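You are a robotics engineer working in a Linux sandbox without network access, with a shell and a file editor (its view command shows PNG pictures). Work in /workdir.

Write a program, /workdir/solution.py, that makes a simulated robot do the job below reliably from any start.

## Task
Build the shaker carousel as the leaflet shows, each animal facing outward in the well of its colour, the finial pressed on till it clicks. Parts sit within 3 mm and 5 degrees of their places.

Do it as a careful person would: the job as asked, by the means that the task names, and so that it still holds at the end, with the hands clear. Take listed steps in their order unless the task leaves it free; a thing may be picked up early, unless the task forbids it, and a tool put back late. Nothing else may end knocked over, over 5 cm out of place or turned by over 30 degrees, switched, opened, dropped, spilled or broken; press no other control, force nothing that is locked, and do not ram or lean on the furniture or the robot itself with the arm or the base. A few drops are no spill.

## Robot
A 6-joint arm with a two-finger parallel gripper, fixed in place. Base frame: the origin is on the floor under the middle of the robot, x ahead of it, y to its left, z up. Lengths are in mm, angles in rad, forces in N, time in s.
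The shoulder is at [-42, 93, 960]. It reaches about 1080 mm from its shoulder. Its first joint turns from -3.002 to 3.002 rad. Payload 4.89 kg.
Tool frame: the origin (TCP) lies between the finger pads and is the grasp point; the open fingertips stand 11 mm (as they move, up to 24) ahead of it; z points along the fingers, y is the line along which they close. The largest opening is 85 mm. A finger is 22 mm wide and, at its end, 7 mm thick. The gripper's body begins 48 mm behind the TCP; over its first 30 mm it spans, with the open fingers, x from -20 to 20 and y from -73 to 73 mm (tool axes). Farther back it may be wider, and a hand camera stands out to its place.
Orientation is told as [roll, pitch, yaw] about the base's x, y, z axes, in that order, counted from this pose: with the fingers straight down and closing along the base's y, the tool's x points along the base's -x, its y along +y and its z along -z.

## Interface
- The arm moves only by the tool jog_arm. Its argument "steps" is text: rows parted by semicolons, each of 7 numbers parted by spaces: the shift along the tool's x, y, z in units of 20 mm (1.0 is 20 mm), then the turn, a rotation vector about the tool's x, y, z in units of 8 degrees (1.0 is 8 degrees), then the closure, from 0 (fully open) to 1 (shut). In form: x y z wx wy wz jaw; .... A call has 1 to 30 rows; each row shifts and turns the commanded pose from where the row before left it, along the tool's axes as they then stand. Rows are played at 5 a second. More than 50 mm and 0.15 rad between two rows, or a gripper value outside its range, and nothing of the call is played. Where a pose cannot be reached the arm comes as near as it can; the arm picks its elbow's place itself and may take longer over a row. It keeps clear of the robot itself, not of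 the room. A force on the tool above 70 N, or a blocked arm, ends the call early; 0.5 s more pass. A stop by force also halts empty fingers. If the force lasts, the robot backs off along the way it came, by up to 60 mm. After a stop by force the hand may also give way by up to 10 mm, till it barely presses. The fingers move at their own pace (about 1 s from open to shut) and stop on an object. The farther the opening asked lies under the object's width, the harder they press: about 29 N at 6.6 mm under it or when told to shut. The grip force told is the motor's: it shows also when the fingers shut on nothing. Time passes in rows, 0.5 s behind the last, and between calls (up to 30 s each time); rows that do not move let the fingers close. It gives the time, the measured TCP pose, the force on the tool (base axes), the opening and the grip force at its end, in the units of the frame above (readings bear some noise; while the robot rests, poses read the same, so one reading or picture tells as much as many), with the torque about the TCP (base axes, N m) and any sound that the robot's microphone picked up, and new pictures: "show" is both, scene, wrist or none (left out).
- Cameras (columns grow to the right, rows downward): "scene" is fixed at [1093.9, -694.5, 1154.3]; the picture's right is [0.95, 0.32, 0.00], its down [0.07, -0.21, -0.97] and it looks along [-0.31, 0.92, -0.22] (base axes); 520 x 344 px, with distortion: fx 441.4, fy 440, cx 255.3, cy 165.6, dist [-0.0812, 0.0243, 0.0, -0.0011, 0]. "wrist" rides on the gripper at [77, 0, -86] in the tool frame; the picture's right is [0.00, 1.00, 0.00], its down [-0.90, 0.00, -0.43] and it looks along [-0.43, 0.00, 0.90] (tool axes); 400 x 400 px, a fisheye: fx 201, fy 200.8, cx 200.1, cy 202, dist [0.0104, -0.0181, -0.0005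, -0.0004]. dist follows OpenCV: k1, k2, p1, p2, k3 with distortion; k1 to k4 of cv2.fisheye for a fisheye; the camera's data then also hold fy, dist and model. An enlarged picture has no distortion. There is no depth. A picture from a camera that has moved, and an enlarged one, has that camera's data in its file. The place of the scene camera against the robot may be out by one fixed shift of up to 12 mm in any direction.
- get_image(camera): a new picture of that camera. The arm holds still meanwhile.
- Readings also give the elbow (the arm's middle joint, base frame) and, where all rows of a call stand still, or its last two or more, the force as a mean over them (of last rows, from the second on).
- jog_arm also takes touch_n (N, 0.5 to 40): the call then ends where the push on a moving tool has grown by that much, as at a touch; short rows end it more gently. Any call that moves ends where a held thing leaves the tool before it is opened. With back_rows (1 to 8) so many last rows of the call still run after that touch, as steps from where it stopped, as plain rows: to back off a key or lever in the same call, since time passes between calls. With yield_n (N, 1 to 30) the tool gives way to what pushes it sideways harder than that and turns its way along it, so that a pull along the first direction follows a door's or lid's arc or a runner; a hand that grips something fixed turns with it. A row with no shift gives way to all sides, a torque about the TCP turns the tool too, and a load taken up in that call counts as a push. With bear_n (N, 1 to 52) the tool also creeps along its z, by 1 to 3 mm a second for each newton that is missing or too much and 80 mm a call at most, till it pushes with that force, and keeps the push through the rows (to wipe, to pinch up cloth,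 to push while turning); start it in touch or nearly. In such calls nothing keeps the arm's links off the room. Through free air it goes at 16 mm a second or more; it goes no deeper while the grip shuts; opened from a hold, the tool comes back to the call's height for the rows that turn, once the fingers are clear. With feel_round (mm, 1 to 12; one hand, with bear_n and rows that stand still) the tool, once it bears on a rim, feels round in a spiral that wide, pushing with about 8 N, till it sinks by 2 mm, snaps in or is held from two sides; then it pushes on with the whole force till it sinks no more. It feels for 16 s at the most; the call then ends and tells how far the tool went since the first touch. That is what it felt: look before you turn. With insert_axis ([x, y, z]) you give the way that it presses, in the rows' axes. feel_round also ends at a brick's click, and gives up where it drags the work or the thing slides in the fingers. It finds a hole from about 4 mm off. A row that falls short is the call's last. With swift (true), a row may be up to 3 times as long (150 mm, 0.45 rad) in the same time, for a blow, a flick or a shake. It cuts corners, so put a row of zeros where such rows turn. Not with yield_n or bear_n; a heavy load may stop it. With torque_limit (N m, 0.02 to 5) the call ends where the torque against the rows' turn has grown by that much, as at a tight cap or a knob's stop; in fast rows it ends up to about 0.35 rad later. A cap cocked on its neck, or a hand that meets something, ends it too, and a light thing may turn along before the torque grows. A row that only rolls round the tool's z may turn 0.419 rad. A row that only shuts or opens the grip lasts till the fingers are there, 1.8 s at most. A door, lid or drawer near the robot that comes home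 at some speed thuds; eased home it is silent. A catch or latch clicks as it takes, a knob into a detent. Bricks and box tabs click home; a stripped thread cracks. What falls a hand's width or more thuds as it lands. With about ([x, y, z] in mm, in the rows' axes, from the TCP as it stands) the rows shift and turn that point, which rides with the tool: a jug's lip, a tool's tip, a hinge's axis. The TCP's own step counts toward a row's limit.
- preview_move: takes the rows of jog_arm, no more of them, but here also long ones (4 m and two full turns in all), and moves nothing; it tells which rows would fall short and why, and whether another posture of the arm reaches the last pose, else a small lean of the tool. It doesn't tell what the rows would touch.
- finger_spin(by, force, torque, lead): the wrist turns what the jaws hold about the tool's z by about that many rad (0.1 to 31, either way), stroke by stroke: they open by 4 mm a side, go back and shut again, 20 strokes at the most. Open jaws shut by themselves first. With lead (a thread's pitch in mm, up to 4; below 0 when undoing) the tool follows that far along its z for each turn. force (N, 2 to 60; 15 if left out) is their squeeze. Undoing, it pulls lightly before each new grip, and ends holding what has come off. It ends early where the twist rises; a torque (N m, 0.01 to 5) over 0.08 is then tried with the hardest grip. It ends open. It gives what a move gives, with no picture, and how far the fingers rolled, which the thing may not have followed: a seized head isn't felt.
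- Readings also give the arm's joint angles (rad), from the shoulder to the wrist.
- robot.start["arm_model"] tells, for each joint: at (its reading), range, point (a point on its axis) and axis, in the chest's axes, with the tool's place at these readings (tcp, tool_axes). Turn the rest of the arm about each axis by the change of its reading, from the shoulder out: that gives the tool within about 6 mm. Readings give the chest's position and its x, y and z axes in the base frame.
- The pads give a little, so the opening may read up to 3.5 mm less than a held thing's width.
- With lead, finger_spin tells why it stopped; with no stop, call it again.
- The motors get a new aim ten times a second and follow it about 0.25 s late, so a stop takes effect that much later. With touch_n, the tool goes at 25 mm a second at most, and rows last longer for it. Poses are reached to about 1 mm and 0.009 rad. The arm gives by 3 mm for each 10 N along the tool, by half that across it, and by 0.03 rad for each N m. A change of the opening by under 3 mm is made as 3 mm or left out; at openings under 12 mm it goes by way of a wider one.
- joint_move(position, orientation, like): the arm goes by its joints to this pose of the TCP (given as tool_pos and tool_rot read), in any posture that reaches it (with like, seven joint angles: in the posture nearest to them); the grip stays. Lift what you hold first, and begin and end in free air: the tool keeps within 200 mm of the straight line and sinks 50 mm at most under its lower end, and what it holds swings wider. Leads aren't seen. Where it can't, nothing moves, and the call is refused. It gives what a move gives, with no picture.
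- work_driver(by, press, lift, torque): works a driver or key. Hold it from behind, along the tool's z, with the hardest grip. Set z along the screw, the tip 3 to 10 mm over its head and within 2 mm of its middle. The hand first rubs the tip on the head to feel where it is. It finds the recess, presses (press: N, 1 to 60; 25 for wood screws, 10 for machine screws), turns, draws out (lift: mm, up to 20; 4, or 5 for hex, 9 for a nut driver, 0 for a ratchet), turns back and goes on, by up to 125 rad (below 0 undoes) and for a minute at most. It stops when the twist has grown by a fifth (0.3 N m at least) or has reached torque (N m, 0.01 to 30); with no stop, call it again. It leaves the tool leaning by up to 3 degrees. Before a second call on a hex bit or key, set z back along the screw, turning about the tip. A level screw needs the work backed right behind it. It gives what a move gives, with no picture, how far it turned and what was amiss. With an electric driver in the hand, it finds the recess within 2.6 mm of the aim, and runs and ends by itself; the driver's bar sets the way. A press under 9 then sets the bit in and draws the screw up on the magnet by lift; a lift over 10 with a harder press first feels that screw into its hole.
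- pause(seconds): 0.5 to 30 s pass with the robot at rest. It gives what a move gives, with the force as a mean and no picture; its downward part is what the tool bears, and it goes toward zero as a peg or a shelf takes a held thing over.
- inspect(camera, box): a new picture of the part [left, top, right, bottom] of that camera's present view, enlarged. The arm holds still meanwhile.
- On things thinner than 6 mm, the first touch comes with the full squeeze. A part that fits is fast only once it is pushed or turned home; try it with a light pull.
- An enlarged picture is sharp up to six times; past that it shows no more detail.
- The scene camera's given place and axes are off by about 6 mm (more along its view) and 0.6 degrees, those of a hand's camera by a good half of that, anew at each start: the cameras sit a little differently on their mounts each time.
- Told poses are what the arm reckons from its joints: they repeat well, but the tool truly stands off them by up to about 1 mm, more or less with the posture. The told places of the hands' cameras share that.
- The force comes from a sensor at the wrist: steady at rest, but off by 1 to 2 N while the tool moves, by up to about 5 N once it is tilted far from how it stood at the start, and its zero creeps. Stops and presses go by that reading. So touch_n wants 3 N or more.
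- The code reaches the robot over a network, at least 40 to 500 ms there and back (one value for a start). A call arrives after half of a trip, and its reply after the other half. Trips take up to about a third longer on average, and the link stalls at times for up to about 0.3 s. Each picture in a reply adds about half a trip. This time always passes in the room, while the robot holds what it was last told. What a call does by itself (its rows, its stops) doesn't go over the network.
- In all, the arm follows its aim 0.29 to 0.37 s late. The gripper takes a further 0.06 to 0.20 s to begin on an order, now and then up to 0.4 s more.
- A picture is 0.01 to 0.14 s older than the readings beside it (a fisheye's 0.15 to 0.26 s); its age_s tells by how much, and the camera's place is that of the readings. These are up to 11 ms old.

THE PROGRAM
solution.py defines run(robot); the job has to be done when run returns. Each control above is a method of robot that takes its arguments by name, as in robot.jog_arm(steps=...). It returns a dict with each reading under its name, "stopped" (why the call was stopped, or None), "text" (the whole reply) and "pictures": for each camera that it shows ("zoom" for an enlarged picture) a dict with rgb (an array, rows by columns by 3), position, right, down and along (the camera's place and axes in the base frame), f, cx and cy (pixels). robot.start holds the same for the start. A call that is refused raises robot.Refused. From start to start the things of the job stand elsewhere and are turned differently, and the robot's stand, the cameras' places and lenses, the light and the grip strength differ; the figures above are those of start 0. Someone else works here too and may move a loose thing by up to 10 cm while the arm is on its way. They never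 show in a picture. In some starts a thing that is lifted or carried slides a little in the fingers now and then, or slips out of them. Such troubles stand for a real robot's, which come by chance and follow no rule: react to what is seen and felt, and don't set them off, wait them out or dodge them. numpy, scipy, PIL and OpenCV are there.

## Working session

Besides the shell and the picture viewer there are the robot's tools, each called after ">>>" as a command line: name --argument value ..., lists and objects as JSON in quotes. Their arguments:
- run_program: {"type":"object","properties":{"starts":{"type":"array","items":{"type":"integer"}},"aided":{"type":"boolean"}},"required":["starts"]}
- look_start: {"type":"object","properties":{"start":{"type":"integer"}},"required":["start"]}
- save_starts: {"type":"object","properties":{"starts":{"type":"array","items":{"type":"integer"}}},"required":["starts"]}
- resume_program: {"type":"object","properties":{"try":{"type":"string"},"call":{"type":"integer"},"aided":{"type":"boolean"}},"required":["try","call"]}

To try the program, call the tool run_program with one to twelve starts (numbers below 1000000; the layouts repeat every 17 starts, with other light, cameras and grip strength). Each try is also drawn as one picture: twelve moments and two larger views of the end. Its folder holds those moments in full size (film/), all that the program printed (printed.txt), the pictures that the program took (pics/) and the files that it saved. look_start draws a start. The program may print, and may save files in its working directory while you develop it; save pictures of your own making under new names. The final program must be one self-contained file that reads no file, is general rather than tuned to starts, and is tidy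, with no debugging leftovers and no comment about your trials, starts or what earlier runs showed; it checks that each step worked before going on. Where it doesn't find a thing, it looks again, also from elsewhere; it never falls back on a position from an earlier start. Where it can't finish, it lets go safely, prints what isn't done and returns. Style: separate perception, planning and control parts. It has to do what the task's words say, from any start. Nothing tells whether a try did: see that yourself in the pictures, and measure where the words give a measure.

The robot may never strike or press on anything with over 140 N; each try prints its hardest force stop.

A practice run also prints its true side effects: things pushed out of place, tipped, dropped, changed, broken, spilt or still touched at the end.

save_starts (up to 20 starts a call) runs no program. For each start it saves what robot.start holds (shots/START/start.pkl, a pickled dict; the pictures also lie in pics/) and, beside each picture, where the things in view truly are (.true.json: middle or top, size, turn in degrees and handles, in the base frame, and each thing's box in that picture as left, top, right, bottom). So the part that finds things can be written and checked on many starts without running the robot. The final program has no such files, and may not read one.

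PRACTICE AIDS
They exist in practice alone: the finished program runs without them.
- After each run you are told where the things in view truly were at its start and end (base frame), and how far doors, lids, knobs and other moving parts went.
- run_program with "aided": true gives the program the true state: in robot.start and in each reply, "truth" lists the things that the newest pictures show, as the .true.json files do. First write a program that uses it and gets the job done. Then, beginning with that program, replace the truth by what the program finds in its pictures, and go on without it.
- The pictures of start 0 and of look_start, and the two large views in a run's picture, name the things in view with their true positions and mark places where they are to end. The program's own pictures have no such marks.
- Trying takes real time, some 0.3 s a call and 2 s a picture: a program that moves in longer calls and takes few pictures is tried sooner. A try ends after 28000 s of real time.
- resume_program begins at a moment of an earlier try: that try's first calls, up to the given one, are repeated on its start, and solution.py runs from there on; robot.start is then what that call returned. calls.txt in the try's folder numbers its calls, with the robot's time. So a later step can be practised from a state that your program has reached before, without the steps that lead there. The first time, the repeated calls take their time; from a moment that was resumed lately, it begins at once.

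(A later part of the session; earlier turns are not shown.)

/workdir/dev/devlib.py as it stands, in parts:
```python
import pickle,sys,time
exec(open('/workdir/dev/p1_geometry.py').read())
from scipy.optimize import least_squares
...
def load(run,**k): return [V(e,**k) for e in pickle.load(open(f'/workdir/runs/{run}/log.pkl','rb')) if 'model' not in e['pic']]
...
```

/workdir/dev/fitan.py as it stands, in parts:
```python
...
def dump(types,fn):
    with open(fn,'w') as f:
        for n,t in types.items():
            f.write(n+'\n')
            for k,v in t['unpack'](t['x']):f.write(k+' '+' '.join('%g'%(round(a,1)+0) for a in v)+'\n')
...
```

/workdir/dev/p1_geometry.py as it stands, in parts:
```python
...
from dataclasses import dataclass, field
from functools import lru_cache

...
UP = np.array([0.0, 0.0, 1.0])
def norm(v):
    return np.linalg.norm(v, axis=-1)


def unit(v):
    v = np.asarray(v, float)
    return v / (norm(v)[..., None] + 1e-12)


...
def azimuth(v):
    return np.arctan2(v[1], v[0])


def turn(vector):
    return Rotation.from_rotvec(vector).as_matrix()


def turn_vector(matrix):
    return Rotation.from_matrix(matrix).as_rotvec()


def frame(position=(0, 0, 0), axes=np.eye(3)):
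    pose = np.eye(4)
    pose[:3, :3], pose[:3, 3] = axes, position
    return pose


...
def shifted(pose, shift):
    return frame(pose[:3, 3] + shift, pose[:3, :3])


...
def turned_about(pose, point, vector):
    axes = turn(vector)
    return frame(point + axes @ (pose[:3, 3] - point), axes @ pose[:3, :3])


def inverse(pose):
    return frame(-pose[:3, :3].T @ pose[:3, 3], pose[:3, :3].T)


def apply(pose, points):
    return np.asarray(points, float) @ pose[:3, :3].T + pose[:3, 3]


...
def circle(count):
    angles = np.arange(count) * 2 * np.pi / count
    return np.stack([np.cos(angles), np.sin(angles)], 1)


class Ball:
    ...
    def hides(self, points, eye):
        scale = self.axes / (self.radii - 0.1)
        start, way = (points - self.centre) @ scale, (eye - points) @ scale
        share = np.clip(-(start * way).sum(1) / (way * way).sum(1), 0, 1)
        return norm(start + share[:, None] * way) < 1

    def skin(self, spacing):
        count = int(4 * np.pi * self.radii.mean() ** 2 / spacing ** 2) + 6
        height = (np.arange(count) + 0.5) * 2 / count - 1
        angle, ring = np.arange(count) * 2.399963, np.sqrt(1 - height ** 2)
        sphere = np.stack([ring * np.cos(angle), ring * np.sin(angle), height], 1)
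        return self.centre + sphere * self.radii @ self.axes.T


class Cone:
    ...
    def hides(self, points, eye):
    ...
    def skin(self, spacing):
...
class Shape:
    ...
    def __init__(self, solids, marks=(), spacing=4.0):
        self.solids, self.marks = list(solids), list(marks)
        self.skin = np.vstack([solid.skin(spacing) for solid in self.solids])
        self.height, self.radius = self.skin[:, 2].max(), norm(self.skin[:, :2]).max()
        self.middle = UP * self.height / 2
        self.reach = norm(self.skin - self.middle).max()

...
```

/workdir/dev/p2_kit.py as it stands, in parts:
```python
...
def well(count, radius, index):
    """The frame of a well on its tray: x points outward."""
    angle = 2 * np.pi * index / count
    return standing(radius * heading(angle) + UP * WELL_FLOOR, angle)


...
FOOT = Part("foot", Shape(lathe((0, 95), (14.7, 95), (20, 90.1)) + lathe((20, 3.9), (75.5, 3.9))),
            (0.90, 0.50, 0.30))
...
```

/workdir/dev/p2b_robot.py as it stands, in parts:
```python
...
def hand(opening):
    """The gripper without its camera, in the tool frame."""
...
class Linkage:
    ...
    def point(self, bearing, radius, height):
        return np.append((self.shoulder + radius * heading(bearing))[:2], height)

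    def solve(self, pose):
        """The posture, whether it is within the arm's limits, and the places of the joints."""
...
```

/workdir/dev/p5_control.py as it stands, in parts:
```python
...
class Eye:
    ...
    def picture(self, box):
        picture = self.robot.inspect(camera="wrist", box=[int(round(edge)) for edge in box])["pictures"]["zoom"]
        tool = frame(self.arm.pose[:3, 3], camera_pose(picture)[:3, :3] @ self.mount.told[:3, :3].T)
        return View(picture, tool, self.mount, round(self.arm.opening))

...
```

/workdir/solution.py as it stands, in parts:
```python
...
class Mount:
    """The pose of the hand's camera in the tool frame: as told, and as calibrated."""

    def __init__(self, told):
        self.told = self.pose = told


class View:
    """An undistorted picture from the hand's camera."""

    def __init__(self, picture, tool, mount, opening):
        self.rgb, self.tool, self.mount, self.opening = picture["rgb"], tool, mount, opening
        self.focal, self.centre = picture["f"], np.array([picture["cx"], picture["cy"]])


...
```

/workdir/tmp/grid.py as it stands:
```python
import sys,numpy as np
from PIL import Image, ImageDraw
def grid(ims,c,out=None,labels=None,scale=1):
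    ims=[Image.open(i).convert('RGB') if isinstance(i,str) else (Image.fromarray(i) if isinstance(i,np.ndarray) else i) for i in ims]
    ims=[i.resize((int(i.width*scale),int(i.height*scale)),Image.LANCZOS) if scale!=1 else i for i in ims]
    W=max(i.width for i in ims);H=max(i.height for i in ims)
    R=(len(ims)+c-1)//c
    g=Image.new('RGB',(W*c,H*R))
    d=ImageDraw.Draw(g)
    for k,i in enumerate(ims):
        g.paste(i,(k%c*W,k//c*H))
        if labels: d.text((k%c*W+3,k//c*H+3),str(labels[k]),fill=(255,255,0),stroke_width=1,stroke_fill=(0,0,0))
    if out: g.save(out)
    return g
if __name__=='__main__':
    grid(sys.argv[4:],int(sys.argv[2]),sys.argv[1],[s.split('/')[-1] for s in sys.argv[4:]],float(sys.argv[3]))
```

>>> run_program --starts '[102,103,104,106,107,108,110,111,114,116,117,118]' --aided true

```text
start 102: the program ran to its end; ended at 49 s after 31 calls; force stops 0; side effects: none; picture: runs/009_start102/film.png
truly, at the start (base frame, mm): carousel foot middle [564.0, 636.0, 778.0], turned 134.0 degrees; brass bearing middle [353.0, 660.0, 745.0], turned -72.0 degrees; large tray middle [435.0, 831.0, 754.0], turned -45.0 degrees; hen shaker middle [651.0, 393.0, 771.0], turned -58.0 degrees; pig shaker middle [783.0, 450.0, 761.0], turned 55.0 degrees; fox shaker middle [769.0, 320.0, 778.0], turned 100.0 degrees; rabbit shaker middle [835.0, 206.0, 776.0], turned -57.0 degrees; bear shaker middle [650.0, 300.0, 775.0], turned 111.0 degrees; owl shaker middle [821.0, 366.0, 774.0], turned 113.0 degrees; cat shaker middle [485.0, 450.0, 778.0], turned -21.0 degrees; thick column middle [161.0, 805.0, 796.0], turned -113.0 degrees; small tray middle [842.0, 612.0, 754.0], turned -40.0 degrees; hen shaker middle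 [878.0, 411.0, 771.0], turned 88.0 degrees; owl shaker middle [746.0, 185.0, 774.0], turned 101.0 degrees; dog shaker middle [718.0, 280.0, 778.0], turned -52.0 degrees; bear shaker middle [823.0, 117.0, 775.0], turned 165.0 degrees
truly, at the end (base frame, mm): carousel foot middle [564.0, 636.0, 778.0], turned 134.0 degrees; brass bearing middle [353.0, 660.0, 745.0], turned -72.0 degrees; large tray middle [435.0, 831.0, 754.0], turned -45.0 degrees; hen shaker middle [651.0, 393.0, 771.0], turned -58.0 degrees; pig shaker middle [783.0, 450.0, 761.0], turned 55.0 degrees; fox shaker middle [769.0, 320.0, 778.0], turned 100.0 degrees; rabbit shaker middle [835.0, 206.0, 776.0], turned -57.0 degrees; bear shaker middle [650.0, 300.0, 775.0], turned 111.0 degrees; owl shaker middle [821.0, 366.0, 774.0], turned 113.0 degrees; cat shaker middle [485.0, 450.0, 778.0], turned -21.0 degrees; thick column middle [161.0, 805.0, 796.0], turned -113.0 degrees; small tray middle [842.0, 612.0, 754.0], turned -40.0 degrees; hen shaker middle [878.0, 411.0, 771.0], turned 88.0 degrees; owl shaker middle [746.0, 185.0, 774.0], turned 101.0 degrees; dog shaker middle [718.0, 280.0, 778.0], turned -52.0 degrees; bear shaker middle [823.0, 117.0, 775.0], turned 165.0 degrees

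start 103: the program ran to its end; ended at 46 s after 30 calls; force stops 0; side effects: none; picture: runs/009_start103/film.png
truly, at the start (base frame, mm): carousel foot middle [570.0, 594.0, 778.0], turned -45.0 degrees; brass bearing middle [489.0, 466.0, 745.0], turned -50.0 degrees; large tray middle [408.0, 884.0, 754.0], turned 97.0 degrees; hen shaker middle [853.0, 309.0, 771.0], turned -98.0 degrees; pig shaker middle [712.0, 421.0, 761.0], turned 59.0 degrees; fox shaker middle [895.0, 181.0, 778.0], turned -163.0 degrees; rabbit shaker middle [683.0, 320.0, 776.0], turned 95.0 degrees; bear shaker middle [740.0, 242.0, 775.0], turned -116.0 degrees; owl shaker middle [651.0, 484.0, 774.0], turned 134.0 degrees; cat shaker middle [604.0, 361.0, 778.0], turned 63.0 degrees; thick column middle [340.0, 652.0, 796.0], turned -92.0 degrees; small tray middle [831.0, 571.0, 754.0], turned -52.0 degrees; hen shaker middle [831.0, 211.0, 771.0], turned 18.0 degrees; owl shaker middle [802.0, 417.0, 774.0], turned 138.0 degrees; dog shaker middle [643.0, 259.0, 778.0], turned 96.0 degrees; bear shaker middle [756.0, 338.0, 775.0], turned 124.0 degrees
truly, at the end (base frame, mm): carousel foot middle [570.0, 594.0, 778.0], turned -45.0 degrees; brass bearing middle [489.0, 466.0, 745.0], turned -50.0 degrees; large tray middle [408.0, 884.0, 754.0], turned 97.0 degrees; hen shaker middle [853.0, 309.0, 771.0], turned -98.0 degrees; pig shaker middle [712.0, 421.0, 761.0], turned 59.0 degrees; fox shaker middle [895.0, 181.0, 778.0], turned -163.0 degrees; rabbit shaker middle [683.0, 320.0, 776.0], turned 95.0 degrees; bear shaker middle [740.0, 242.0, 775.0], turned -116.0 degrees; owl shaker middle [651.0, 484.0, 774.0], turned 134.0 degrees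; cat shaker middle [604.0, 361.0, 778.0], turned 63.0 degrees; thick column middle [340.0, 652.0, 796.0], turned -92.0 degrees; small tray middle [831.0, 571.0, 754.0], turned -52.0 degrees; hen shaker middle [831.0, 211.0, 771.0], turned 18.0 degrees; owl shaker middle [802.0, 417.0, 774.0], turned 138.0 degrees; dog shaker middle [643.0, 259.0, 778.0], turned 96.0 degrees; bear shaker middle [756.0, 338.0, 775.0], turned 124.0 degrees

start 104: the program ran to its end; ended at 50 s after 32 calls; force stops 0; side effects: none; picture: runs/009_start104/film.png
truly, at the start (base frame, mm): carousel foot middle [505.0, 554.0, 778.0], turned -51.0 degrees; brass bearing middle [303.0, 664.0, 745.0], turned 160.0 degrees; large tray middle [394.0, 806.0, 754.0], turned -46.0 degrees; hen shaker middle [542.0, 272.0, 771.0], turned -128.0 degrees; pig shaker middle [636.0, 273.0, 761.0], turned -9.0 degrees; fox shaker middle [750.0, 374.0, 778.0], turned 51.0 degrees; rabbit shaker middle [611.0, 353.0, 776.0], turned 132.0 degrees; bear shaker middle [648.0, 467.0, 775.0], turned 68.0 degrees; owl shaker middle [421.0, 431.0, 774.0], turned -158.0 degrees; cat shaker middle [764.0, 159.0, 778.0], turned -134.0 degrees; thick column middle [278.0, 578.0, 796.0], turned -89.0 degrees; small tray middle [781.0, 541.0, 754.0], turned -45.0 degrees; hen shaker middle [886.0, 163.0, 771.0], turned 94.0 degrees; owl shaker middle [712.0, 304.0, 774.0], turned 100.0 degrees; dog shaker middle [821.0, 267.0, 778.0], turned -37.0 degrees; bear shaker middle [721.0, 430.0, 775.0], turned 54.0 degrees
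truly, at the end (base frame, mm): carousel foot middle [505.0, 554.0, 778.0], turned -51.0 degrees; brass bearing middle [303.0, 664.0, 745.0], turned 160.0 degrees; large tray middle [394.0, 806.0, 754.0], turned -46.0 degrees; hen shaker middle [542.0, 272.0, 771.0], turned -128.0 degrees; pig shaker middle [636.0, 273.0, 761.0], turned -9.0 degrees; fox shaker middle [750.0, 374.0, 778.0], turned 51.0 degrees; rabbit shaker middle [611.0, 353.0, 776.0], turned 132.0 degrees; bear shaker middle [648.0, 467.0, 775.0], turned 68.0 degrees; owl shaker middle [421.0, 431.0, 774.0], turned -158.0 degrees; cat shaker middle [764.0, 159.0, 778.0], turned -134.0 degrees; thick column middle [278.0, 578.0, 796.0], turned -89.0 degrees; small tray middle [781.0, 541.0, 754.0], turned -45.0 degrees; hen shaker middle [886.0, 163.0, 771.0], turned 94.0 degrees; owl shaker middle [712.0, 304.0, 774.0], turned 100.0 degrees; dog shaker middle [821.0, 267.0, 778.0], turned -37.0 degrees; bear shaker middle [721.0, 430.0, 775.0], turned 54.0 degrees

start 106: the program ran to its end; ended at 47 s after 32 calls; force stops 0; side effects: none; picture: runs/009_start106/film.png
truly, at the start (base frame, mm): carousel foot middle [415.0, 566.0, 778.0], turned 178.0 degrees; brass bearing middle [28.0, 890.0, 745.0], turned 22.0 degrees; large tray middle [322.0, 920.0, 754.0], turned 43.0 degrees; hen shaker middle [555.0, 460.0, 771.0], turned 142.0 degrees; pig shaker middle [797.0, 340.0, 761.0], turned -79.0 degrees; fox shaker middle [822.0, 427.0, 778.0], turned -51.0 degrees; rabbit shaker middle [532.0, 729.0, 776.0], turned -30.0 degrees; bear shaker middle [712.0, 393.0, 775.0], turned 78.0 degrees; owl shaker middle [621.0, 370.0, 774.0], turned -139.0 degrees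; cat shaker middle [615.0, 503.0, 778.0], turned 40.0 degrees; thick column middle [251.0, 718.0, 796.0], turned 154.0 degrees; small tray middle [733.0, 614.0, 754.0], turned -51.0 degrees; hen shaker middle [680.0, 309.0, 771.0], turned -121.0 degrees; owl shaker middle [491.0, 844.0, 774.0], turned -15.0 degrees; dog shaker middle [603.0, 266.0, 778.0], turned 2.0 degrees; bear shaker middle [581.0, 664.0, 775.0], turned 98.0 degrees
truly, at the end (base frame, mm): carousel foot middle [415.0, 566.0, 778.0], turned 178.0 degrees; brass bearing middle [28.0, 890.0, 745.0], turned 22.0 degrees; large tray middle [322.0, 920.0, 754.0], turned 43.0 degrees; hen shaker middle [555.0, 460.0, 771.0], turned 142.0 degrees; pig shaker middle [797.0, 340.0, 761.0], turned -79.0 degrees; fox shaker middle [822.0, 427.0, 778.0], turned -51.0 degrees; rabbit shaker middle [532.0, 729.0, 776.0], turned -30.0 degrees; bear shaker middle [712.0, 393.0, 775.0], turned 78.0 degrees; owl shaker middle [621.0, 370.0, 774.0], turned -139.0 degrees; cat shaker middle [615.0, 503.0, 778.0], turned 40.0 degrees; thick column middle [251.0, 718.0, 796.0], turned 154.0 degrees; small tray middle [733.0, 614.0, 754.0], turned -51.0 degrees; hen shaker middle [680.0, 309.0, 771.0], turned -121.0 degrees; owl shaker middle [491.0, 844.0, 774.0], turned -15.0 degrees; dog shaker middle [603.0, 266.0, 778.0], turned 2.0 degrees; bear shaker middle [581.0, 664.0, 775.0], turned 98.0 degrees

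start 107: the program ran to its end; ended at 59 s after 32 calls; force stops 0; side effects: none; picture: runs/009_start107/film.png
truly, at the start (base frame, mm): carousel foot middle [456.0, 607.0, 778.0], turned -45.0 degrees; brass bearing middle [246.0, 590.0, 745.0], turned -91.0 degrees; large tray middle [363.0, 903.0, 754.0], turned -113.0 degrees; hen shaker middle [317.0, 513.0, 771.0], turned 84.0 degrees; pig shaker middle [765.0, 455.0, 761.0], turned 42.0 degrees; fox shaker middle [651.0, 343.0, 778.0], turned 8.0 degrees; rabbit shaker middle [865.0, 419.0, 776.0], turned -3.0 degrees; bear shaker middle [836.0, 257.0, 775.0], turned -90.0 degrees; owl shaker middle [714.0, 168.0, 774.0], turned -25.0 degrees; cat shaker middle [536.0, 384.0, 778.0], turned -64.0 degrees; thick column middle [329.0, 676.0, 796.0], turned 168.0 degrees; small tray middle [690.0, 636.0, 754.0], turned -44.0 degrees; hen shaker middle [639.0, 502.0, 771.0], turned 121.0 degrees; owl shaker middle [712.0, 415.0, 774.0], turned -150.0 degrees; dog shaker middle [687.0, 281.0, 778.0], turned -53.0 degrees; bear shaker middle [512.0, 465.0, 775.0], turned -71.0 degrees
truly, at the end (base frame, mm): carousel foot middle [456.0, 607.0, 778.0], turned -45.0 degrees; brass bearing middle [246.0, 590.0, 745.0], turned -91.0 degrees; large tray middle [363.0, 903.0, 754.0], turned -113.0 degrees; hen shaker middle [317.0, 513.0, 771.0], turned 84.0 degrees; pig shaker middle [765.0, 455.0, 761.0], turned 42.0 degrees; fox shaker middle [651.0, 343.0, 778.0], turned 8.0 degrees; rabbit shaker middle [865.0, 419.0, 776.0], turned -3.0 degrees; bear shaker middle [836.0, 257.0, 775.0], turned -90.0 degrees; owl shaker middle [714.0, 168.0, 774.0], turned -25.0 degrees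; cat shaker middle [536.0, 384.0, 778.0], turned -64.0 degrees; thick column middle [329.0, 676.0, 796.0], turned 168.0 degrees; small tray middle [690.0, 636.0, 754.0], turned -44.0 degrees; hen shaker middle [639.0, 502.0, 771.0], turned 121.0 degrees; owl shaker middle [712.0, 415.0, 774.0], turned -150.0 degrees; dog shaker middle [687.0, 281.0, 778.0], turned -53.0 degrees; bear shaker middle [512.0, 465.0, 775.0], turned -71.0 degrees

start 108: the program ran to its end; ended at 54 s after 32 calls; force stops 0; side effects: none; picture: runs/009_start108/film.png
truly, at the start (base frame, mm): carousel foot middle [516.0, 625.0, 778.0], turned -46.0 degrees; brass bearing middle [294.0, 664.0, 745.0], turned -130.0 degrees; large tray middle [392.0, 891.0, 754.0], turned 52.0 degrees; hen shaker middle [450.0, 474.0, 771.0], turned 67.0 degrees; pig shaker middle [758.0, 368.0, 761.0], turned -40.0 degrees; fox shaker middle [546.0, 320.0, 778.0], turned 114.0 degrees; rabbit shaker middle [576.0, 408.0, 776.0], turned -28.0 degrees; bear shaker middle [792.0, 194.0, 775.0], turned 160.0 degrees; owl shaker middle [734.0, 265.0, 774.0], turned 25.0 degrees; cat shaker middle [869.0, 326.0, 778.0], turned -124.0 degrees; thick column middle [108.0, 877.0, 796.0], turned 151.0 degrees; small tray middle [752.0, 538.0, 754.0], turned -45.0 degrees; hen shaker middle [668.0, 335.0, 771.0], turned 133.0 degrees; owl shaker middle [622.0, 791.0, 774.0], turned -34.0 degrees; dog shaker middle [687.0, 433.0, 778.0], turned 133.0 degrees; bear shaker middle [797.0, 308.0, 775.0], turned -102.0 degrees
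truly, at the end (base frame, mm): carousel foot middle [516.0, 625.0, 778.0], turned -46.0 degrees; brass bearing middle [294.0, 664.0, 745.0], turned -130.0 degrees; large tray middle [392.0, 891.0, 754.0], turned 52.0 degrees; hen shaker middle [450.0, 474.0, 771.0], turned 67.0 degrees; pig shaker middle [758.0, 368.0, 761.0], turned -40.0 degrees; fox shaker middle [546.0, 320.0, 778.0], turned 114.0 degrees; rabbit shaker middle [576.0, 408.0, 776.0], turned -28.0 degrees; bear shaker middle [792.0, 194.0, 775.0], turned 160.0 degrees; owl shaker middle [734.0, 265.0, 774.0], turned 25.0 degrees; cat shaker middle [869.0, 326.0, 778.0], turned -124.0 degrees; thick column middle [108.0, 877.0, 796.0], turned 151.0 degrees; small tray middle [752.0, 538.0, 754.0], turned -45.0 degrees; hen shaker middle [668.0, 335.0, 771.0], turned 133.0 degrees; owl shaker middle [622.0, 791.0, 774.0], turned -34.0 degrees; dog shaker middle [687.0, 433.0, 778.0], turned 133.0 degrees; bear shaker middle [797.0, 308.0, 775.0], turned -102.0 degrees

start 110: the program ran to its end; ended at 56 s after 32 calls; force stops 0; side effects: none; picture: runs/009_start110/film.png
truly, at the start (base frame, mm): carousel foot middle [451.0, 520.0, 778.0], turned -27.0 degrees; brass bearing middle [112.0, 857.0, 745.0], turned -27.0 degrees; large tray middle [356.0, 843.0, 754.0], turned -50.0 degrees; hen shaker middle [591.0, 225.0, 771.0], turned 75.0 degrees; pig shaker middle [867.0, 138.0, 761.0], turned 83.0 degrees; fox shaker middle [729.0, 186.0, 778.0], turned -1.0 degrees; rabbit shaker middle [795.0, 328.0, 776.0], turned 133.0 degrees; bear shaker middle [606.0, 383.0, 775.0], turned -31.0 degrees; owl shaker middle [551.0, 346.0, 774.0], turned -152.0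 degrees; cat shaker middle [663.0, 437.0, 778.0], turned 71.0 degrees; thick column middle [225.0, 645.0, 796.0], turned -158.0 degrees; small tray middle [748.0, 550.0, 754.0], turned -35.0 degrees; hen shaker middle [718.0, 278.0, 771.0], turned 151.0 degrees; owl shaker middle [699.0, 359.0, 774.0], turned 95.0 degrees; dog shaker middle [812.0, 219.0, 778.0], turned 135.0 degrees; bear shaker middle [545.0, 682.0, 775.0], turned 2.0 degrees
truly, at the end (base frame, mm): carousel foot middle [451.0, 520.0, 778.0], turned -27.0 degrees; brass bearing middle [112.0, 857.0, 745.0], turned -27.0 degrees; large tray middle [356.0, 843.0, 754.0], turned -50.0 degrees; hen shaker middle [591.0, 225.0, 771.0], turned 75.0 degrees; pig shaker middle [867.0, 138.0, 761.0], turned 83.0 degrees; fox shaker middle [729.0, 186.0, 778.0], turned -1.0 degrees; rabbit shaker middle [795.0, 328.0, 776.0], turned 133.0 degrees; bear shaker middle [606.0, 383.0, 775.0], turned -31.0 degrees; owl shaker middle [551.0, 346.0, 774.0], turned -152.0 degrees; cat shaker middle [663.0, 437.0, 778.0], turned 71.0 degrees; thick column middle [225.0, 645.0, 796.0], turned -158.0 degrees; small tray middle [748.0, 550.0, 754.0], turned -35.0 degrees; hen shaker middle [718.0, 278.0, 771.0], turned 151.0 degrees; owl shaker middle [699.0, 359.0, 774.0], turned 95.0 degrees; dog shaker middle [812.0, 219.0, 778.0], turned 135.0 degrees; bear shaker middle [545.0, 682.0, 775.0], turned 2.0 degrees

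start 111: the program ran to its end; ended at 46 s after 32 calls; force stops 0; side effects: none; picture: runs/009_start111/film.png
truly, at the start (base frame, mm): carousel foot middle [579.0, 460.0, 778.0], turned -41.0 degrees; brass bearing middle [375.0, 505.0, 745.0], turned -80.0 degrees; large tray middle [521.0, 750.0, 754.0], turned -134.0 degrees; hen shaker middle [695.0, 669.0, 771.0], turned -55.0 degrees; pig shaker middle [764.0, 356.0, 761.0], turned -8.0 degrees; fox shaker middle [726.0, 85.0, 778.0], turned -108.0 degrees; rabbit shaker middle [912.0, 279.0, 776.0], turned -127.0 degrees; bear shaker middle [1031.0, 168.0, 775.0], turned 72.0 degrees; owl shaker middle [852.0, 21.0, 774.0], turned -157.0 degrees; cat shaker middle [826.0, 275.0, 778.0], turned 172.0 degrees; thick column middle [258.0, 691.0, 796.0], turned -72.0 degrees; small tray middle [862.0, 493.0, 754.0], turned -41.0 degrees; hen shaker middle [698.0, 193.0, 771.0], turned 158.0 degrees; owl shaker middle [931.0, 191.0, 774.0], turned 173.0 degrees; dog shaker middle [791.0, 209.0, 778.0], turned 93.0 degrees; bear shaker middle [654.0, 273.0, 775.0], turned -18.0 degrees
truly, at the end (base frame, mm): carousel foot middle [579.0, 460.0, 778.0], turned -41.0 degrees; brass bearing middle [375.0, 505.0, 745.0], turned -80.0 degrees; large tray middle [521.0, 750.0, 754.0], turned -134.0 degrees; hen shaker middle [695.0, 669.0, 771.0], turned -55.0 degrees; pig shaker middle [764.0, 356.0, 761.0], turned -8.0 degrees; fox shaker middle [726.0, 85.0, 778.0], turned -108.0 degrees; rabbit shaker middle [912.0, 279.0, 776.0], turned -127.0 degrees; bear shaker middle [1031.0, 168.0, 775.0], turned 72.0 degrees; owl shaker middle [852.0, 21.0, 774.0], turned -157.0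 degrees; cat shaker middle [826.0, 275.0, 778.0], turned 172.0 degrees; thick column middle [258.0, 691.0, 796.0], turned -72.0 degrees; small tray middle [862.0, 493.0, 754.0], turned -41.0 degrees; hen shaker middle [698.0, 193.0, 771.0], turned 158.0 degrees; owl shaker middle [931.0, 191.0, 774.0], turned 173.0 degrees; dog shaker middle [791.0, 209.0, 778.0], turned 93.0 degrees; bear shaker middle [654.0, 273.0, 775.0], turned -18.0 degrees

start 114: the program ran to its end; ended at 54 s after 32 calls; force stops 0; side effects: none; picture: runs/009_start114/film.png
truly, at the start (base frame, mm): carousel foot middle [540.0, 601.0, 778.0], turned -31.0 degrees; brass bearing middle [288.0, 807.0, 745.0], turned -163.0 degrees; large tray middle [461.0, 907.0, 754.0], turned -44.0 degrees; hen shaker middle [715.0, 213.0, 771.0], turned -65.0 degrees; pig shaker middle [627.0, 445.0, 761.0], turned 167.0 degrees; fox shaker middle [767.0, 352.0, 778.0], turned -45.0 degrees; rabbit shaker middle [758.0, 272.0, 776.0], turned 110.0 degrees; bear shaker middle [842.0, 325.0, 775.0], turned 152.0 degrees; owl shaker middle [635.0, 306.0, 774.0], turned -82.0 degrees; cat shaker middle [667.0, 375.0, 778.0], turned -87.0 degrees; thick column middle [658.0, 709.0, 796.0], turned 35.0 degrees; small tray middle [831.0, 558.0, 754.0], turned -49.0 degrees; hen shaker middle [823.0, 210.0, 771.0], turned -8.0 degrees; owl shaker middle [923.0, 229.0, 774.0], turned -24.0 degrees; dog shaker middle [450.0, 465.0, 778.0], turned 88.0 degrees; bear shaker middle [731.0, 472.0, 775.0], turned 2.0 degrees
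truly, at the end (base frame, mm): carousel foot middle [540.0, 601.0, 778.0], turned -31.0 degrees; brass bearing middle [288.0, 807.0, 745.0], turned -163.0 degrees; large tray middle [461.0, 907.0, 754.0], turned -44.0 degrees; hen shaker middle [715.0, 213.0, 771.0], turned -65.0 degrees; pig shaker middle [627.0, 445.0, 761.0], turned 167.0 degrees; fox shaker middle [767.0, 352.0, 778.0], turned -45.0 degrees; rabbit shaker middle [758.0, 272.0, 776.0], turned 110.0 degrees; bear shaker middle [842.0, 325.0, 775.0], turned 152.0 degrees; owl shaker middle [635.0, 306.0, 774.0], turned -82.0 degrees; cat shaker middle [667.0, 375.0, 778.0], turned -87.0 degrees; thick column middle [658.0, 709.0, 796.0], turned 35.0 degrees; small tray middle [831.0, 558.0, 754.0], turned -49.0 degrees; hen shaker middle [823.0, 210.0, 771.0], turned -8.0 degrees; owl shaker middle [923.0, 229.0, 774.0], turned -24.0 degrees; dog shaker middle [450.0, 465.0, 778.0], turned 88.0 degrees; bear shaker middle [731.0, 472.0, 775.0], turned 2.0 degrees

start 116: the program ran to its end; ended at 48 s after 32 calls; force stops 0; side effects: none; picture: runs/009_start116/film.png
truly, at the start (base frame, mm): carousel foot middle [471.0, 492.0, 778.0], turned 97.0 degrees; brass bearing middle [98.0, 796.0, 745.0], turned 24.0 degrees; large tray middle [291.0, 892.0, 754.0], turned -44.0 degrees; hen shaker middle [672.0, 610.0, 771.0], turned -108.0 degrees; pig shaker middle [873.0, 271.0, 761.0], turned 141.0 degrees; fox shaker middle [759.0, 188.0, 778.0], turned -93.0 degrees; rabbit shaker middle [555.0, 245.0, 776.0], turned 161.0 degrees; bear shaker middle [860.0, 150.0, 775.0], turned -21.0 degrees; owl shaker middle [714.0, 330.0, 774.0], turned 94.0 degrees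; cat shaker middle [798.0, 116.0, 778.0], turned -117.0 degrees; thick column middle [295.0, 651.0, 796.0], turned 46.0 degrees; small tray middle [785.0, 452.0, 754.0], turned -50.0 degrees; hen shaker middle [580.0, 353.0, 771.0], turned -137.0 degrees; owl shaker middle [643.0, 401.0, 774.0], turned 90.0 degrees; dog shaker middle [644.0, 274.0, 778.0], turned 94.0 degrees; bear shaker middle [697.0, 235.0, 775.0], turned 28.0 degrees
truly, at the end (base frame, mm): carousel foot middle [471.0, 492.0, 778.0], turned 97.0 degrees; brass bearing middle [98.0, 796.0, 745.0], turned 24.0 degrees; large tray middle [291.0, 892.0, 754.0], turned -44.0 degrees; hen shaker middle [672.0, 610.0, 771.0], turned -108.0 degrees; pig shaker middle [873.0, 271.0, 761.0], turned 141.0 degrees; fox shaker middle [759.0, 188.0, 778.0], turned -93.0 degrees; rabbit shaker middle [555.0, 245.0, 776.0], turned 161.0 degrees; bear shaker middle [860.0, 150.0, 775.0], turned -21.0 degrees; owl shaker middle [714.0, 330.0, 774.0], turned 94.0 degrees; cat shaker middle [798.0, 116.0, 778.0], turned -117.0 degrees; thick column middle [295.0, 651.0, 796.0], turned 46.0 degrees; small tray middle [785.0, 452.0, 754.0], turned -50.0 degrees; hen shaker middle [580.0, 353.0, 771.0], turned -137.0 degrees; owl shaker middle [643.0, 401.0, 774.0], turned 90.0 degrees; dog shaker middle [644.0, 274.0, 778.0], turned 94.0 degrees; bear shaker middle [697.0, 235.0, 775.0], turned 28.0 degrees

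start 117: the program ran to its end; ended at 58 s after 30 calls; force stops 0; side effects: none; picture: runs/009_start117/film.png
truly, at the start (base frame, mm): carousel foot middle [540.0, 639.0, 778.0], turned -40.0 degrees; brass bearing middle [352.0, 608.0, 745.0], turned -172.0 degrees; large tray middle [366.0, 904.0, 754.0], turned -122.0 degrees; hen shaker middle [759.0, 180.0, 771.0], turned -139.0 degrees; pig shaker middle [541.0, 422.0, 761.0], turned 153.0 degrees; fox shaker middle [840.0, 277.0, 778.0], turned 36.0 degrees; rabbit shaker middle [686.0, 447.0, 776.0], turned 100.0 degrees; bear shaker middle [942.0, 303.0, 775.0], turned 136.0 degrees; owl shaker middle [725.0, 253.0, 774.0], turned -61.0 degrees; cat shaker middle [635.0, 264.0, 778.0], turned -138.0 degrees; thick column middle [321.0, 685.0, 796.0], turned 55.0 degrees; small tray middle [781.0, 612.0, 754.0], turned -45.0 degrees; hen shaker middle [669.0, 329.0, 771.0], turned 44.0 degrees; owl shaker middle [629.0, 407.0, 774.0], turned -37.0 degrees; dog shaker middle [582.0, 482.0, 778.0], turned -41.0 degrees; bear shaker middle [694.0, 737.0, 775.0], turned 8.0 degrees
truly, at the end (base frame, mm): carousel foot middle [540.0, 639.0, 778.0], turned -40.0 degrees; brass bearing middle [352.0, 608.0, 745.0], turned -172.0 degrees; large tray middle [366.0, 904.0, 754.0], turned -122.0 degrees; hen shaker middle [759.0, 180.0, 771.0], turned -139.0 degrees; pig shaker middle [541.0, 422.0, 761.0], turned 153.0 degrees; fox shaker middle [840.0, 277.0, 778.0], turned 36.0 degrees; rabbit shaker middle [686.0, 447.0, 776.0], turned 100.0 degrees; bear shaker middle [942.0, 303.0, 775.0], turned 136.0 degrees; owl shaker middle [725.0, 253.0, 774.0], turned -61.0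 degrees; cat shaker middle [635.0, 264.0, 778.0], turned -138.0 degrees; thick column middle [321.0, 685.0, 796.0], turned 55.0 degrees; small tray middle [781.0, 612.0, 754.0], turned -45.0 degrees; hen shaker middle [669.0, 329.0, 771.0], turned 44.0 degrees; owl shaker middle [629.0, 407.0, 774.0], turned -37.0 degrees; dog shaker middle [582.0, 482.0, 778.0], turned -41.0 degrees; bear shaker middle [694.0, 737.0, 775.0], turned 8.0 degrees

start 118: the program ran to its end; ended at 50 s after 32 calls; force stops 0; side effects: none; picture: runs/009_start118/film.png
truly, at the start (base frame, mm): carousel foot middle [566.0, 404.0, 778.0], turned -48.0 degrees; brass bearing middle [434.0, 486.0, 745.0], turned -97.0 degrees; large tray middle [511.0, 684.0, 754.0], turned -41.0 degrees; hen shaker middle [443.0, 317.0, 771.0], turned 180.0 degrees; pig shaker middle [896.0, 19.0, 761.0], turned 162.0 degrees; fox shaker middle [812.0, 87.0, 778.0], turned 50.0 degrees; rabbit shaker middle [755.0, 227.0, 776.0], turned -25.0 degrees; bear shaker middle [867.0, 124.0, 775.0], turned 47.0 degrees; owl shaker middle [692.0, 583.0, 774.0], turned -180.0 degrees; cat shaker middle [650.0, 169.0, 778.0], turned 169.0 degrees; thick column middle [356.0, 432.0, 796.0], turned 115.0 degrees; small tray middle [845.0, 383.0, 754.0], turned -40.0 degrees; hen shaker middle [754.0, 36.0, 771.0], turned 37.0 degrees; owl shaker middle [584.0, 219.0, 774.0], turned 107.0 degrees; dog shaker middle [689.0, 314.0, 778.0], turned 142.0 degrees; bear shaker middle [752.0, 142.0, 775.0], turned -36.0 degrees
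truly, at the end (base frame, mm): carousel foot middle [566.0, 404.0, 778.0], turned -48.0 degrees; brass bearing middle [434.0, 486.0, 745.0], turned -97.0 degrees; large tray middle [511.0, 684.0, 754.0], turned -41.0 degrees; hen shaker middle [443.0, 317.0, 771.0], turned 180.0 degrees; pig shaker middle [896.0, 19.0, 761.0], turned 162.0 degrees; fox shaker middle [812.0, 87.0, 778.0], turned 50.0 degrees; rabbit shaker middle [755.0, 227.0, 776.0], turned -25.0 degrees; bear shaker middle [867.0, 124.0, 775.0], turned 47.0 degrees; owl shaker middle [692.0, 583.0, 774.0], turned -180.0 degrees; cat shaker middle [650.0, 169.0, 778.0], turned 169.0 degrees; thick column middle [356.0, 432.0, 796.0], turned 115.0 degrees; small tray middle [845.0, 383.0, 754.0], turned -40.0 degrees; hen shaker middle [754.0, 36.0, 771.0], turned 37.0 degrees; owl shaker middle [584.0, 219.0, 774.0], turned 107.0 degrees; dog shaker middle [689.0, 314.0, 778.0], turned 142.0 degrees; bear shaker middle [752.0, 142.0, 775.0], turned -36.0 degrees
```

```bash
cd /workdir; cat > dev/p3_perception.py <<'E'


# ======================================================================================================
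# Perception: fitting shapes to pictures
# ======================================================================================================

def camera_pose(picture):
    axes = np.column_stack([picture["right"], picture["down"], picture["along"]])
    return frame(picture["position"], Rotation.from_matrix(axes).as_matrix())


def hidden(points, eye, screens):
    """Which points lie behind one of the screens, each a shape with its pose."""
    result = np.zeros(len(points), bool)
    rays = unit(points - eye)
    for shape, pose in screens:
        middle = apply(pose, shape.middle) - eye
        near = ~result & (norm(np.cross(rays, middle)) < shape.reach)
        if near.any():
            local = inverse(pose)
            result[near] = shape.hides(apply(local, points[near]), apply(local, eye))
    return result


class Mount:
    """The pose of the hand's camera in the tool frame: as told, and as calibrated."""

    def __init__(self, told):
        self.told = self.pose = told


class View:
    """An undistorted picture from the hand's camera."""

    DIRECTIONS = 8

    def __init__(self, picture, tool, mount, opening):
        self.rgb, self.tool, self.mount, self.opening = picture["rgb"], tool, mount, opening
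        self.focal, self.centre = picture["f"], np.array([picture["cx"], picture["cy"]])
        self.size = np.array(self.rgb.shape[1::-1])
        self.image = cv2.GaussianBlur(np.sqrt(self.rgb.astype(np.float32) / 255), (0, 0), 0.8)

    @property
    def pose(self):
        return self.tool @ self.mount.pose

    @property
    def eye(self):
        return self.pose[:3, 3]

    def project(self, points):
        seen = apply(inverse(self.pose), points)
        return seen[..., :2] / np.maximum(seen[..., 2:], 1) * self.focal + self.centre

    def ray(self, pixels):
        plane = (pixels - self.centre) / self.focal
        return np.concatenate([plane, np.ones_like(plane[..., :1])], -1) @ self.pose[:3, :3].T

    def at_height(self, pixels, height):
        rays = self.ray(pixels)
        return self.eye + rays * (height - self.eye[2]) / rays[..., 2:]

    def scale(self, point):
        """Pixels for each mm at a point."""
        return self.focal / max((point - self.eye) @ self.pose[:3, 2], 20)

    def shows(self, points, screens=()):
        pixels = self.project(points)
        inside = ((pixels > 3) & (pixels < self.size - 4)).all(1)
        return inside & ~hidden(points, self.eye, [(hand(self.opening), self.tool), *screens])

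    def colours(self, points):
        x, y = np.clip(np.round(self.project(points)).astype(int), 0, self.size - 1).T
        return self.rgb[y, x].astype(float)

    def outline(self, shape, pose, screens=()):
        """The edges of a shape that this picture shows: points, their pixels and the normals there."""
        points, tangents = shape.outline(apply(inverse(pose), self.eye))
        points, tangents = apply(pose, points), tangents @ pose[:3, :3].T
        seen = self.shows(points, screens)
        pixels = self.project(points[seen])
        along = unit(self.project(points[seen] + 0.1 * tangents[seen]) - pixels)
        return points[seen], pixels, along[:, ::-1] * [1, -1]

    @cached_property
    def edge_maps(self):
        """At half size, for each direction: how clearly an edge runs square to it."""
        small = self.image[::2, ::2]
        dx, dy = cv2.Sobel(small, -1, 1, 0) / 8, cv2.Sobel(small, -1, 0, 1) / 8
        maps = np.array([norm(dx * c + dy * s) for c, s in circle(2 * self.DIRECTIONS)[:self.DIRECTIONS]], np.float32)
        maps = (maps - np.roll(maps, self.DIRECTIONS // 2, 0)) / (maps.max(0) + 0.025)
        return np.array([cv2.GaussianBlur(edges, (0, 0), 0.9) for edges in maps])

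    def slide(self, pixels, normals, reach):
        """The shift of an outline, of up to reach pixels, that lays it best on edges, and how well."""
        half = int(min(reach / 2, 70)) + 1
        maps = np.pad(self.edge_maps, ((0, 0), (half, half), (half, half)))
        directions = np.round(azimuth(normals.T) / np.pi * self.DIRECTIONS).astype(int) % self.DIRECTIONS
        votes = np.zeros((2 * half + 1, 2 * half + 1), np.float32)
        for (x, y), direction in zip(np.round(pixels / 2).astype(int), directions):
            votes += maps[direction, y:y + len(votes), x:x + len(votes)]
        y, x = np.unravel_index(votes.argmax(), votes.shape)
        return 2 * np.array([x - half, y - half]), votes.max() / (len(pixels) + 30)

    def match(self, pixels, normals, reach):
        """For each point, how far along its normal the nearest clear edge lies, and how clear it is."""
        steps = np.arange(-reach - 1, reach + 1.01, 0.5)
        line = pixels[:, None] + steps[:, None] * normals[:, None]
        along = normals[:, None, ::-1] * [1, -1]
        profile = sum(cv2.remap(self.image, (line + side * along).astype(np.float32), None, cv2.INTER_LINEAR,
                                borderMode=cv2.BORDER_REPLICATE) for side in (-1.5, 0, 1.5)) / 3
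        slope = norm(profile[:, 2:] - profile[:, :-2])
        before, here, after, steps = slope[:, :-2], slope[:, 1:-1], slope[:, 2:], steps[2:-2]
        merit = np.minimum(here, 0.08) * (here >= before) * (here > after) * np.exp(-0.85 * (steps / reach) ** 2)
        best = np.arange(len(pixels)), merit.argmax(1)
        bend = before[best] - 2 * here[best] + after[best] - 1e-9
        offsets = steps[best[1]] + 0.25 * np.clip((before[best] - after[best]) / bend, -2, 2)
        return offsets, np.clip((here[best] - 0.008) / 0.03, 0, 1) * (merit[best] > 0)


@dataclass
class Edges:
    """An outline matched to a picture. Gaps are in mm; moving a point along its pull closes its gap."""
    points: np.ndarray
    pulls: np.ndarray
    normals: np.ndarray
    gaps: np.ndarray
    weights: np.ndarray
    grain: float

    @classmethod
    def find(cls, view, shape, pose, screens, reach, offset):
        """Offset, in mm along the picture's axes, is where the outline is expected; reach is how far off it."""
        points, pixels, normals = view.outline(shape, pose, screens)
        if len(points) < 12:
            return None
        scale = view.scale(apply(pose, shape.middle))
        gaps, weights = view.match(pixels + offset * scale, normals, max(2.0, reach * scale))
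        pulls = np.column_stack([((view.project(points + 0.1 * axis) - pixels) * normals).sum(1)
                                 for axis in np.eye(3)]) / 0.1 / scale
        return cls(points, pulls, normals, gaps / scale + normals @ offset, weights, max(0.25, 0.7 / scale))

    def motion(self, pivot):
        """How the gaps close with a shift of the points and a turn about the pivot."""
        return np.hstack([self.pulls, np.cross(self.points - pivot, self.pulls)])


def solve_gaps(matches, motions, strayed, slack, reach, play):
    """Robust least squares. Each picture may also be off by about play mm, as the arm's readings are."""
    count = len(slack)
    stiffness = 1 / np.concatenate([slack, np.full(2 * len(matches), play)]) ** 2
    strayed = np.append(strayed, np.zeros(2 * len(matches)))
    step = np.zeros(len(stiffness))
    for tolerance in (3 * reach, reach / 2, reach / 3, reach / 3):
        normal, pull = np.diag(stiffness), -stiffness * strayed
        for index, (edges, motion) in enumerate(zip(matches, motions)):
            rows = np.hstack([motion, np.kron(np.eye(len(matches))[index], edges.normals)])
            misses = (edges.gaps - rows @ step) / max(tolerance, edges.grain)
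            weights = edges.weights / (1 + misses ** 2) ** 2 / edges.grain ** 2 * 150 / (len(rows) + 150)
            normal, pull = normal + rows.T @ (rows * weights[:, None]), pull + rows.T @ (edges.gaps * weights)
        step = np.linalg.solve(normal, pull)
    return step[:count], step[count:].reshape(-1, 2)


@dataclass
class Fit:
    pose: np.ndarray
    support: float                      # the share of the outline that lies on edges, in the worst picture


STANDS = np.array([20, 20, 0.3, 1e-4, 1e-4, 0.5])
FREE = np.array([5, 5, 5, 0.15, 0.15, 0.15])


def refine(shape, pose, views, screens=(), slack=STANDS, reaches=(2.0, 1.5, 1.0, 0.8, 0.6, 0.6)):
    """Moves a shape till its outline lies on the pictures' edges. Slack: how freely, in mm and rad."""
    strayed, offsets = np.zeros(6), np.zeros((len(views), 2))
    for reach in reaches:
        matches = [Edges.find(view, shape, pose, screens, reach, offset) for view, offset in zip(views, offsets)]
        if any(edges is None for edges in matches):
            return Fit(pose, 0.0)
        motions = [edges.motion(pose[:3, 3]) for edges in matches]
        step, offsets = solve_gaps(matches, motions, strayed, slack, reach, 0.3 if len(views) > 1 else 0.01)
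        pose = shifted(turned_about(pose, pose[:3, 3], step[3:]), step[:3])
        strayed += step
    shares = [np.mean(edges.weights * (np.abs(edges.gaps - motion @ step - edges.normals @ offset) < 1.3 * edges.grain))
              for edges, motion, offset in zip(matches, motions, offsets)]
    return Fit(pose, min(shares))


def search(shape, guesses, view, screens=(), reach=12.0, slack=STANDS, tries=4):
    """The best fit in one picture from several guesses, each of which may lie up to reach mm aside."""
    ranked = []
    for pose in guesses:
        _, pixels, normals = view.outline(shape, pose, screens)
        middle = apply(pose, shape.middle)
        shift, score = view.slide(pixels, normals, reach * view.scale(middle))
        ranked.append((score, shifted(pose, view.at_height(view.project(middle) + shift, middle[2]) - middle)))
    ranked.sort(key=lambda entry: -entry[0])
    return max((refine(shape, pose, [view], screens, slack) for _, pose in ranked[:tries]), key=lambda fit: fit.support)


def calibrate(mount, views, foot):
    """Corrects the camera's mount from views of the foot from all round. Returns the foot's pose."""
    slack = np.array([30, 30, 5, 4, 4, 4, 0.008, 0.008, 0.008])
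    strayed, offsets = np.zeros(9), np.zeros((len(views), 2))
    for reach in (None, None, 2.0, 1.5, 1.0, 1.0, 0.8):
        if reach is None:
            scales = [view.scale(foot[:3, 3]) for view in views]
            offsets = [view.slide(*view.outline(FOOT.shape, foot)[1:], 25 * scale)[0] / scale
                       for view, scale in zip(views, scales)]
        matches = [Edges.find(view, FOOT.shape, foot, (), reach or 2.0, offset) for view, offset in zip(views, offsets)]
        motions = [np.hstack([edges.pulls, -edges.motion(view.eye) @ np.kron(np.eye(2), view.pose[:3, :3])])
                   for view, edges in zip(views, matches)]
        step, offsets = solve_gaps(matches, motions, strayed, slack, reach or 6.0, 0.3)
        foot, mount.pose = shifted(foot, step[:3]), mount.pose @ frame(step[3:6], turn(step[6:]))
        strayed += step
    return foot
E
sed -i 's/^from functools import lru_cache/from functools import cached_property, lru_cache/' dev/p1_geometry.py
python3 - <<'E'
s=open('/workdir/dev/p1_geometry.py').read()
s=s.replace("        self.middle = UP * self.height / 2\n","        self.middle = UP * (self.height + self.skin[:, 2].min()) / 2\n")
open('/workdir/dev/p1_geometry.py','w').write(s)
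E
cat > dev/d.py <<'E'
import pickle,sys,time,glob,os
for _f in sorted(glob.glob('/workdir/dev/p[0-9]*.py')): exec(compile(open(_f).read(),_f,'exec'))
sys.path.insert(0,'/workdir/tmp')
from grid import grid
np.set_printoptions(suppress=True,precision=2,linewidth=170)
def loadlog(run):
    D=pickle.load(open(f'/workdir/runs/{run}/log.pkl','rb'));m=Mount(D['told']);D['mount']=m;D['views']=[]
    if 'cal' in D:m.pose=D['cal']
    for e in D['log']:
        rgb=e['rgb'] if 'rgb' in e else cv2.imdecode(e['jpg'],1)
        v=View(dict(rgb=rgb,f=e['f'],cx=e['c'][0],cy=e['c'][1]),e['tool'],m,e['opening']);v.tag=e['tag'];v.e=e;D['views'].append(v)
    return D
def overlay(v,things,sc=2,screens=(),col=(255,255,0)):
    im=cv2.resize(v.rgb,None,fx=sc,fy=sc,interpolation=cv2.INTER_CUBIC)
    for shape,pose in things:
        for u in (v.outline(shape,pose,screens)[1]+.5)*sc-.5: cv2.circle(im,tuple(int(round(c*16)) for c in u),12,col,-1,cv2.LINE_AA,4)
    return im
RUNS=sorted(os.path.basename(p) for p in glob.glob('/workdir/runs/009_*'))
E
cat > tmp/t.py <<'E'
exec(open('/workdir/dev/d.py').read())
out={}
for r in RUNS:
    D=loadlog(r);V=[v for v in D['views'] if v.tag=='foot'];t=time.time()
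    c=np.array(D['truth'][0]['centre'])*[1,1,0]+[0,0,740]
    f=calibrate(D['mount'],V,frame(c+[6,-5,0]));d=inverse(D['told'])@D['mount'].pose
    print(r,len(V),f[:3,3]-c,'cam',d[:3,3],np.degrees(turn_vector(d[:3,:3])),[round(refine(FOOT.shape,f,[v]).support,2) for v in V],round(time.time()-t,1))
    out[r]=D['mount'].pose
pickle.dump(out,open('/workdir/tmp/mounts.pkl','wb'))
E
python3 tmp/t.py; cat runs/009_*/printed.txt
```

```text
009_start102 6 [-0.3   0.67 -8.54] cam [-0.59 -2.06 10.89] [-0.12  0.42 -0.29] [np.float32(0.39), np.float32(0.92), np.float32(0.89), np.float32(0.41), np.float32(0.94), np.float32(0.43)] 0.4
009_start103 6 [-0.2   0.03  0.07] cam [ 1.08  4.1  -5.48] [-0.19 -0.17 -0.1 ] [np.float32(0.88), np.float32(0.89), np.float32(0.86), np.float32(0.77), np.float32(0.91), np.float32(0.91)] 0.4
009_start104 7 [-0.02  0.32 -0.24] cam [-2.65  0.78 -2.25] [ 0.02 -0.2   0.07] [np.float32(0.88), np.float32(0.92), np.float32(0.88), np.float32(0.86), np.float32(0.78), np.float32(0.92), np.float32(0.9)] 0.5
009_start106 7 [0.3  0.4  0.28] cam [-3.63 -0.09  1.95] [0.17 0.08 0.17] [np.float32(0.91), np.float32(0.92), np.float32(0.86), np.float32(0.86), np.float32(0.82), np.float32(0.93), np.float32(0.91)] 0.5
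009_start107 7 [-0.88  0.59 -0.09] cam [2.88 0.52 0.97] [-0.15  0.04  0.27] [np.float32(0.87), np.float32(0.88), np.float32(0.83), np.float32(0.75), np.float32(0.7), np.float32(0.86), np.float32(0.88)] 0.5
009_start108 7 [ 1.02 -1.18  1.15] cam [ 1.49 -0.42  4.79] [ 0.32 -0.31  0.17] [np.float32(0.89), np.float32(0.91), np.float32(0.88), np.float32(0.92), np.float32(0.83), np.float32(0.91), np.float32(0.89)] 0.5
009_start110 7 [-0.41 -0.14  0.43] cam [-0.77 -0.22 -1.82] [-0.08 -0.18  0.01] [np.float32(0.84), np.float32(0.88), np.float32(0.77), np.float32(0.75), np.float32(0.71), np.float32(0.89), np.float32(0.86)] 0.5
009_start111 7 [ 0.67 -0.04  0.07] cam [-2.8  -1.49 -5.32] [-0.24 -0.1   0.14] [np.float32(0.89), np.float32(0.93), np.float32(0.88), np.float32(0.79), np.float32(0.77), np.float32(0.93), np.float32(0.91)] 0.5
009_start114 7 [-0.63  0.35  0.19] cam [-2.08  0.96 -7.82] [0.02 0.1  0.09] [np.float32(0.87), np.float32(0.9), np.float32(0.82), np.float32(0.8), np.float32(0.69), np.float32(0.92), np.float32(0.89)] 0.5
009_start116 7 [-0.24  0.86 -0.28] cam [-2.63  4.29  1.06] [-0.06  0.08  0.18] [np.float32(0.93), np.float32(0.91), np.float32(0.9), np.float32(0.84), np.float32(0.78), np.float32(0.91), np.float32(0.95)] 0.4
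009_start117 6 [0.5  0.69 0.86] cam [ 0.77  1.75 -3.49] [ 0.26 -0.09 -0.03] [np.float32(0.85), np.float32(0.9), np.float32(0.78), np.float32(0.74), np.float32(0.85), np.float32(0.86)] 0.3
009_start118 7 [ 0.16  0.58 -0.51] cam [-3.81  4.09 -1.56] [-0.31  0.23  0.  ] [np.float32(0.86), np.float32(0.9), np.float32(0.83), np.float32(0.81), np.float32(0.75), np.float32(0.91), np.float32(0.89)] 0.5
```

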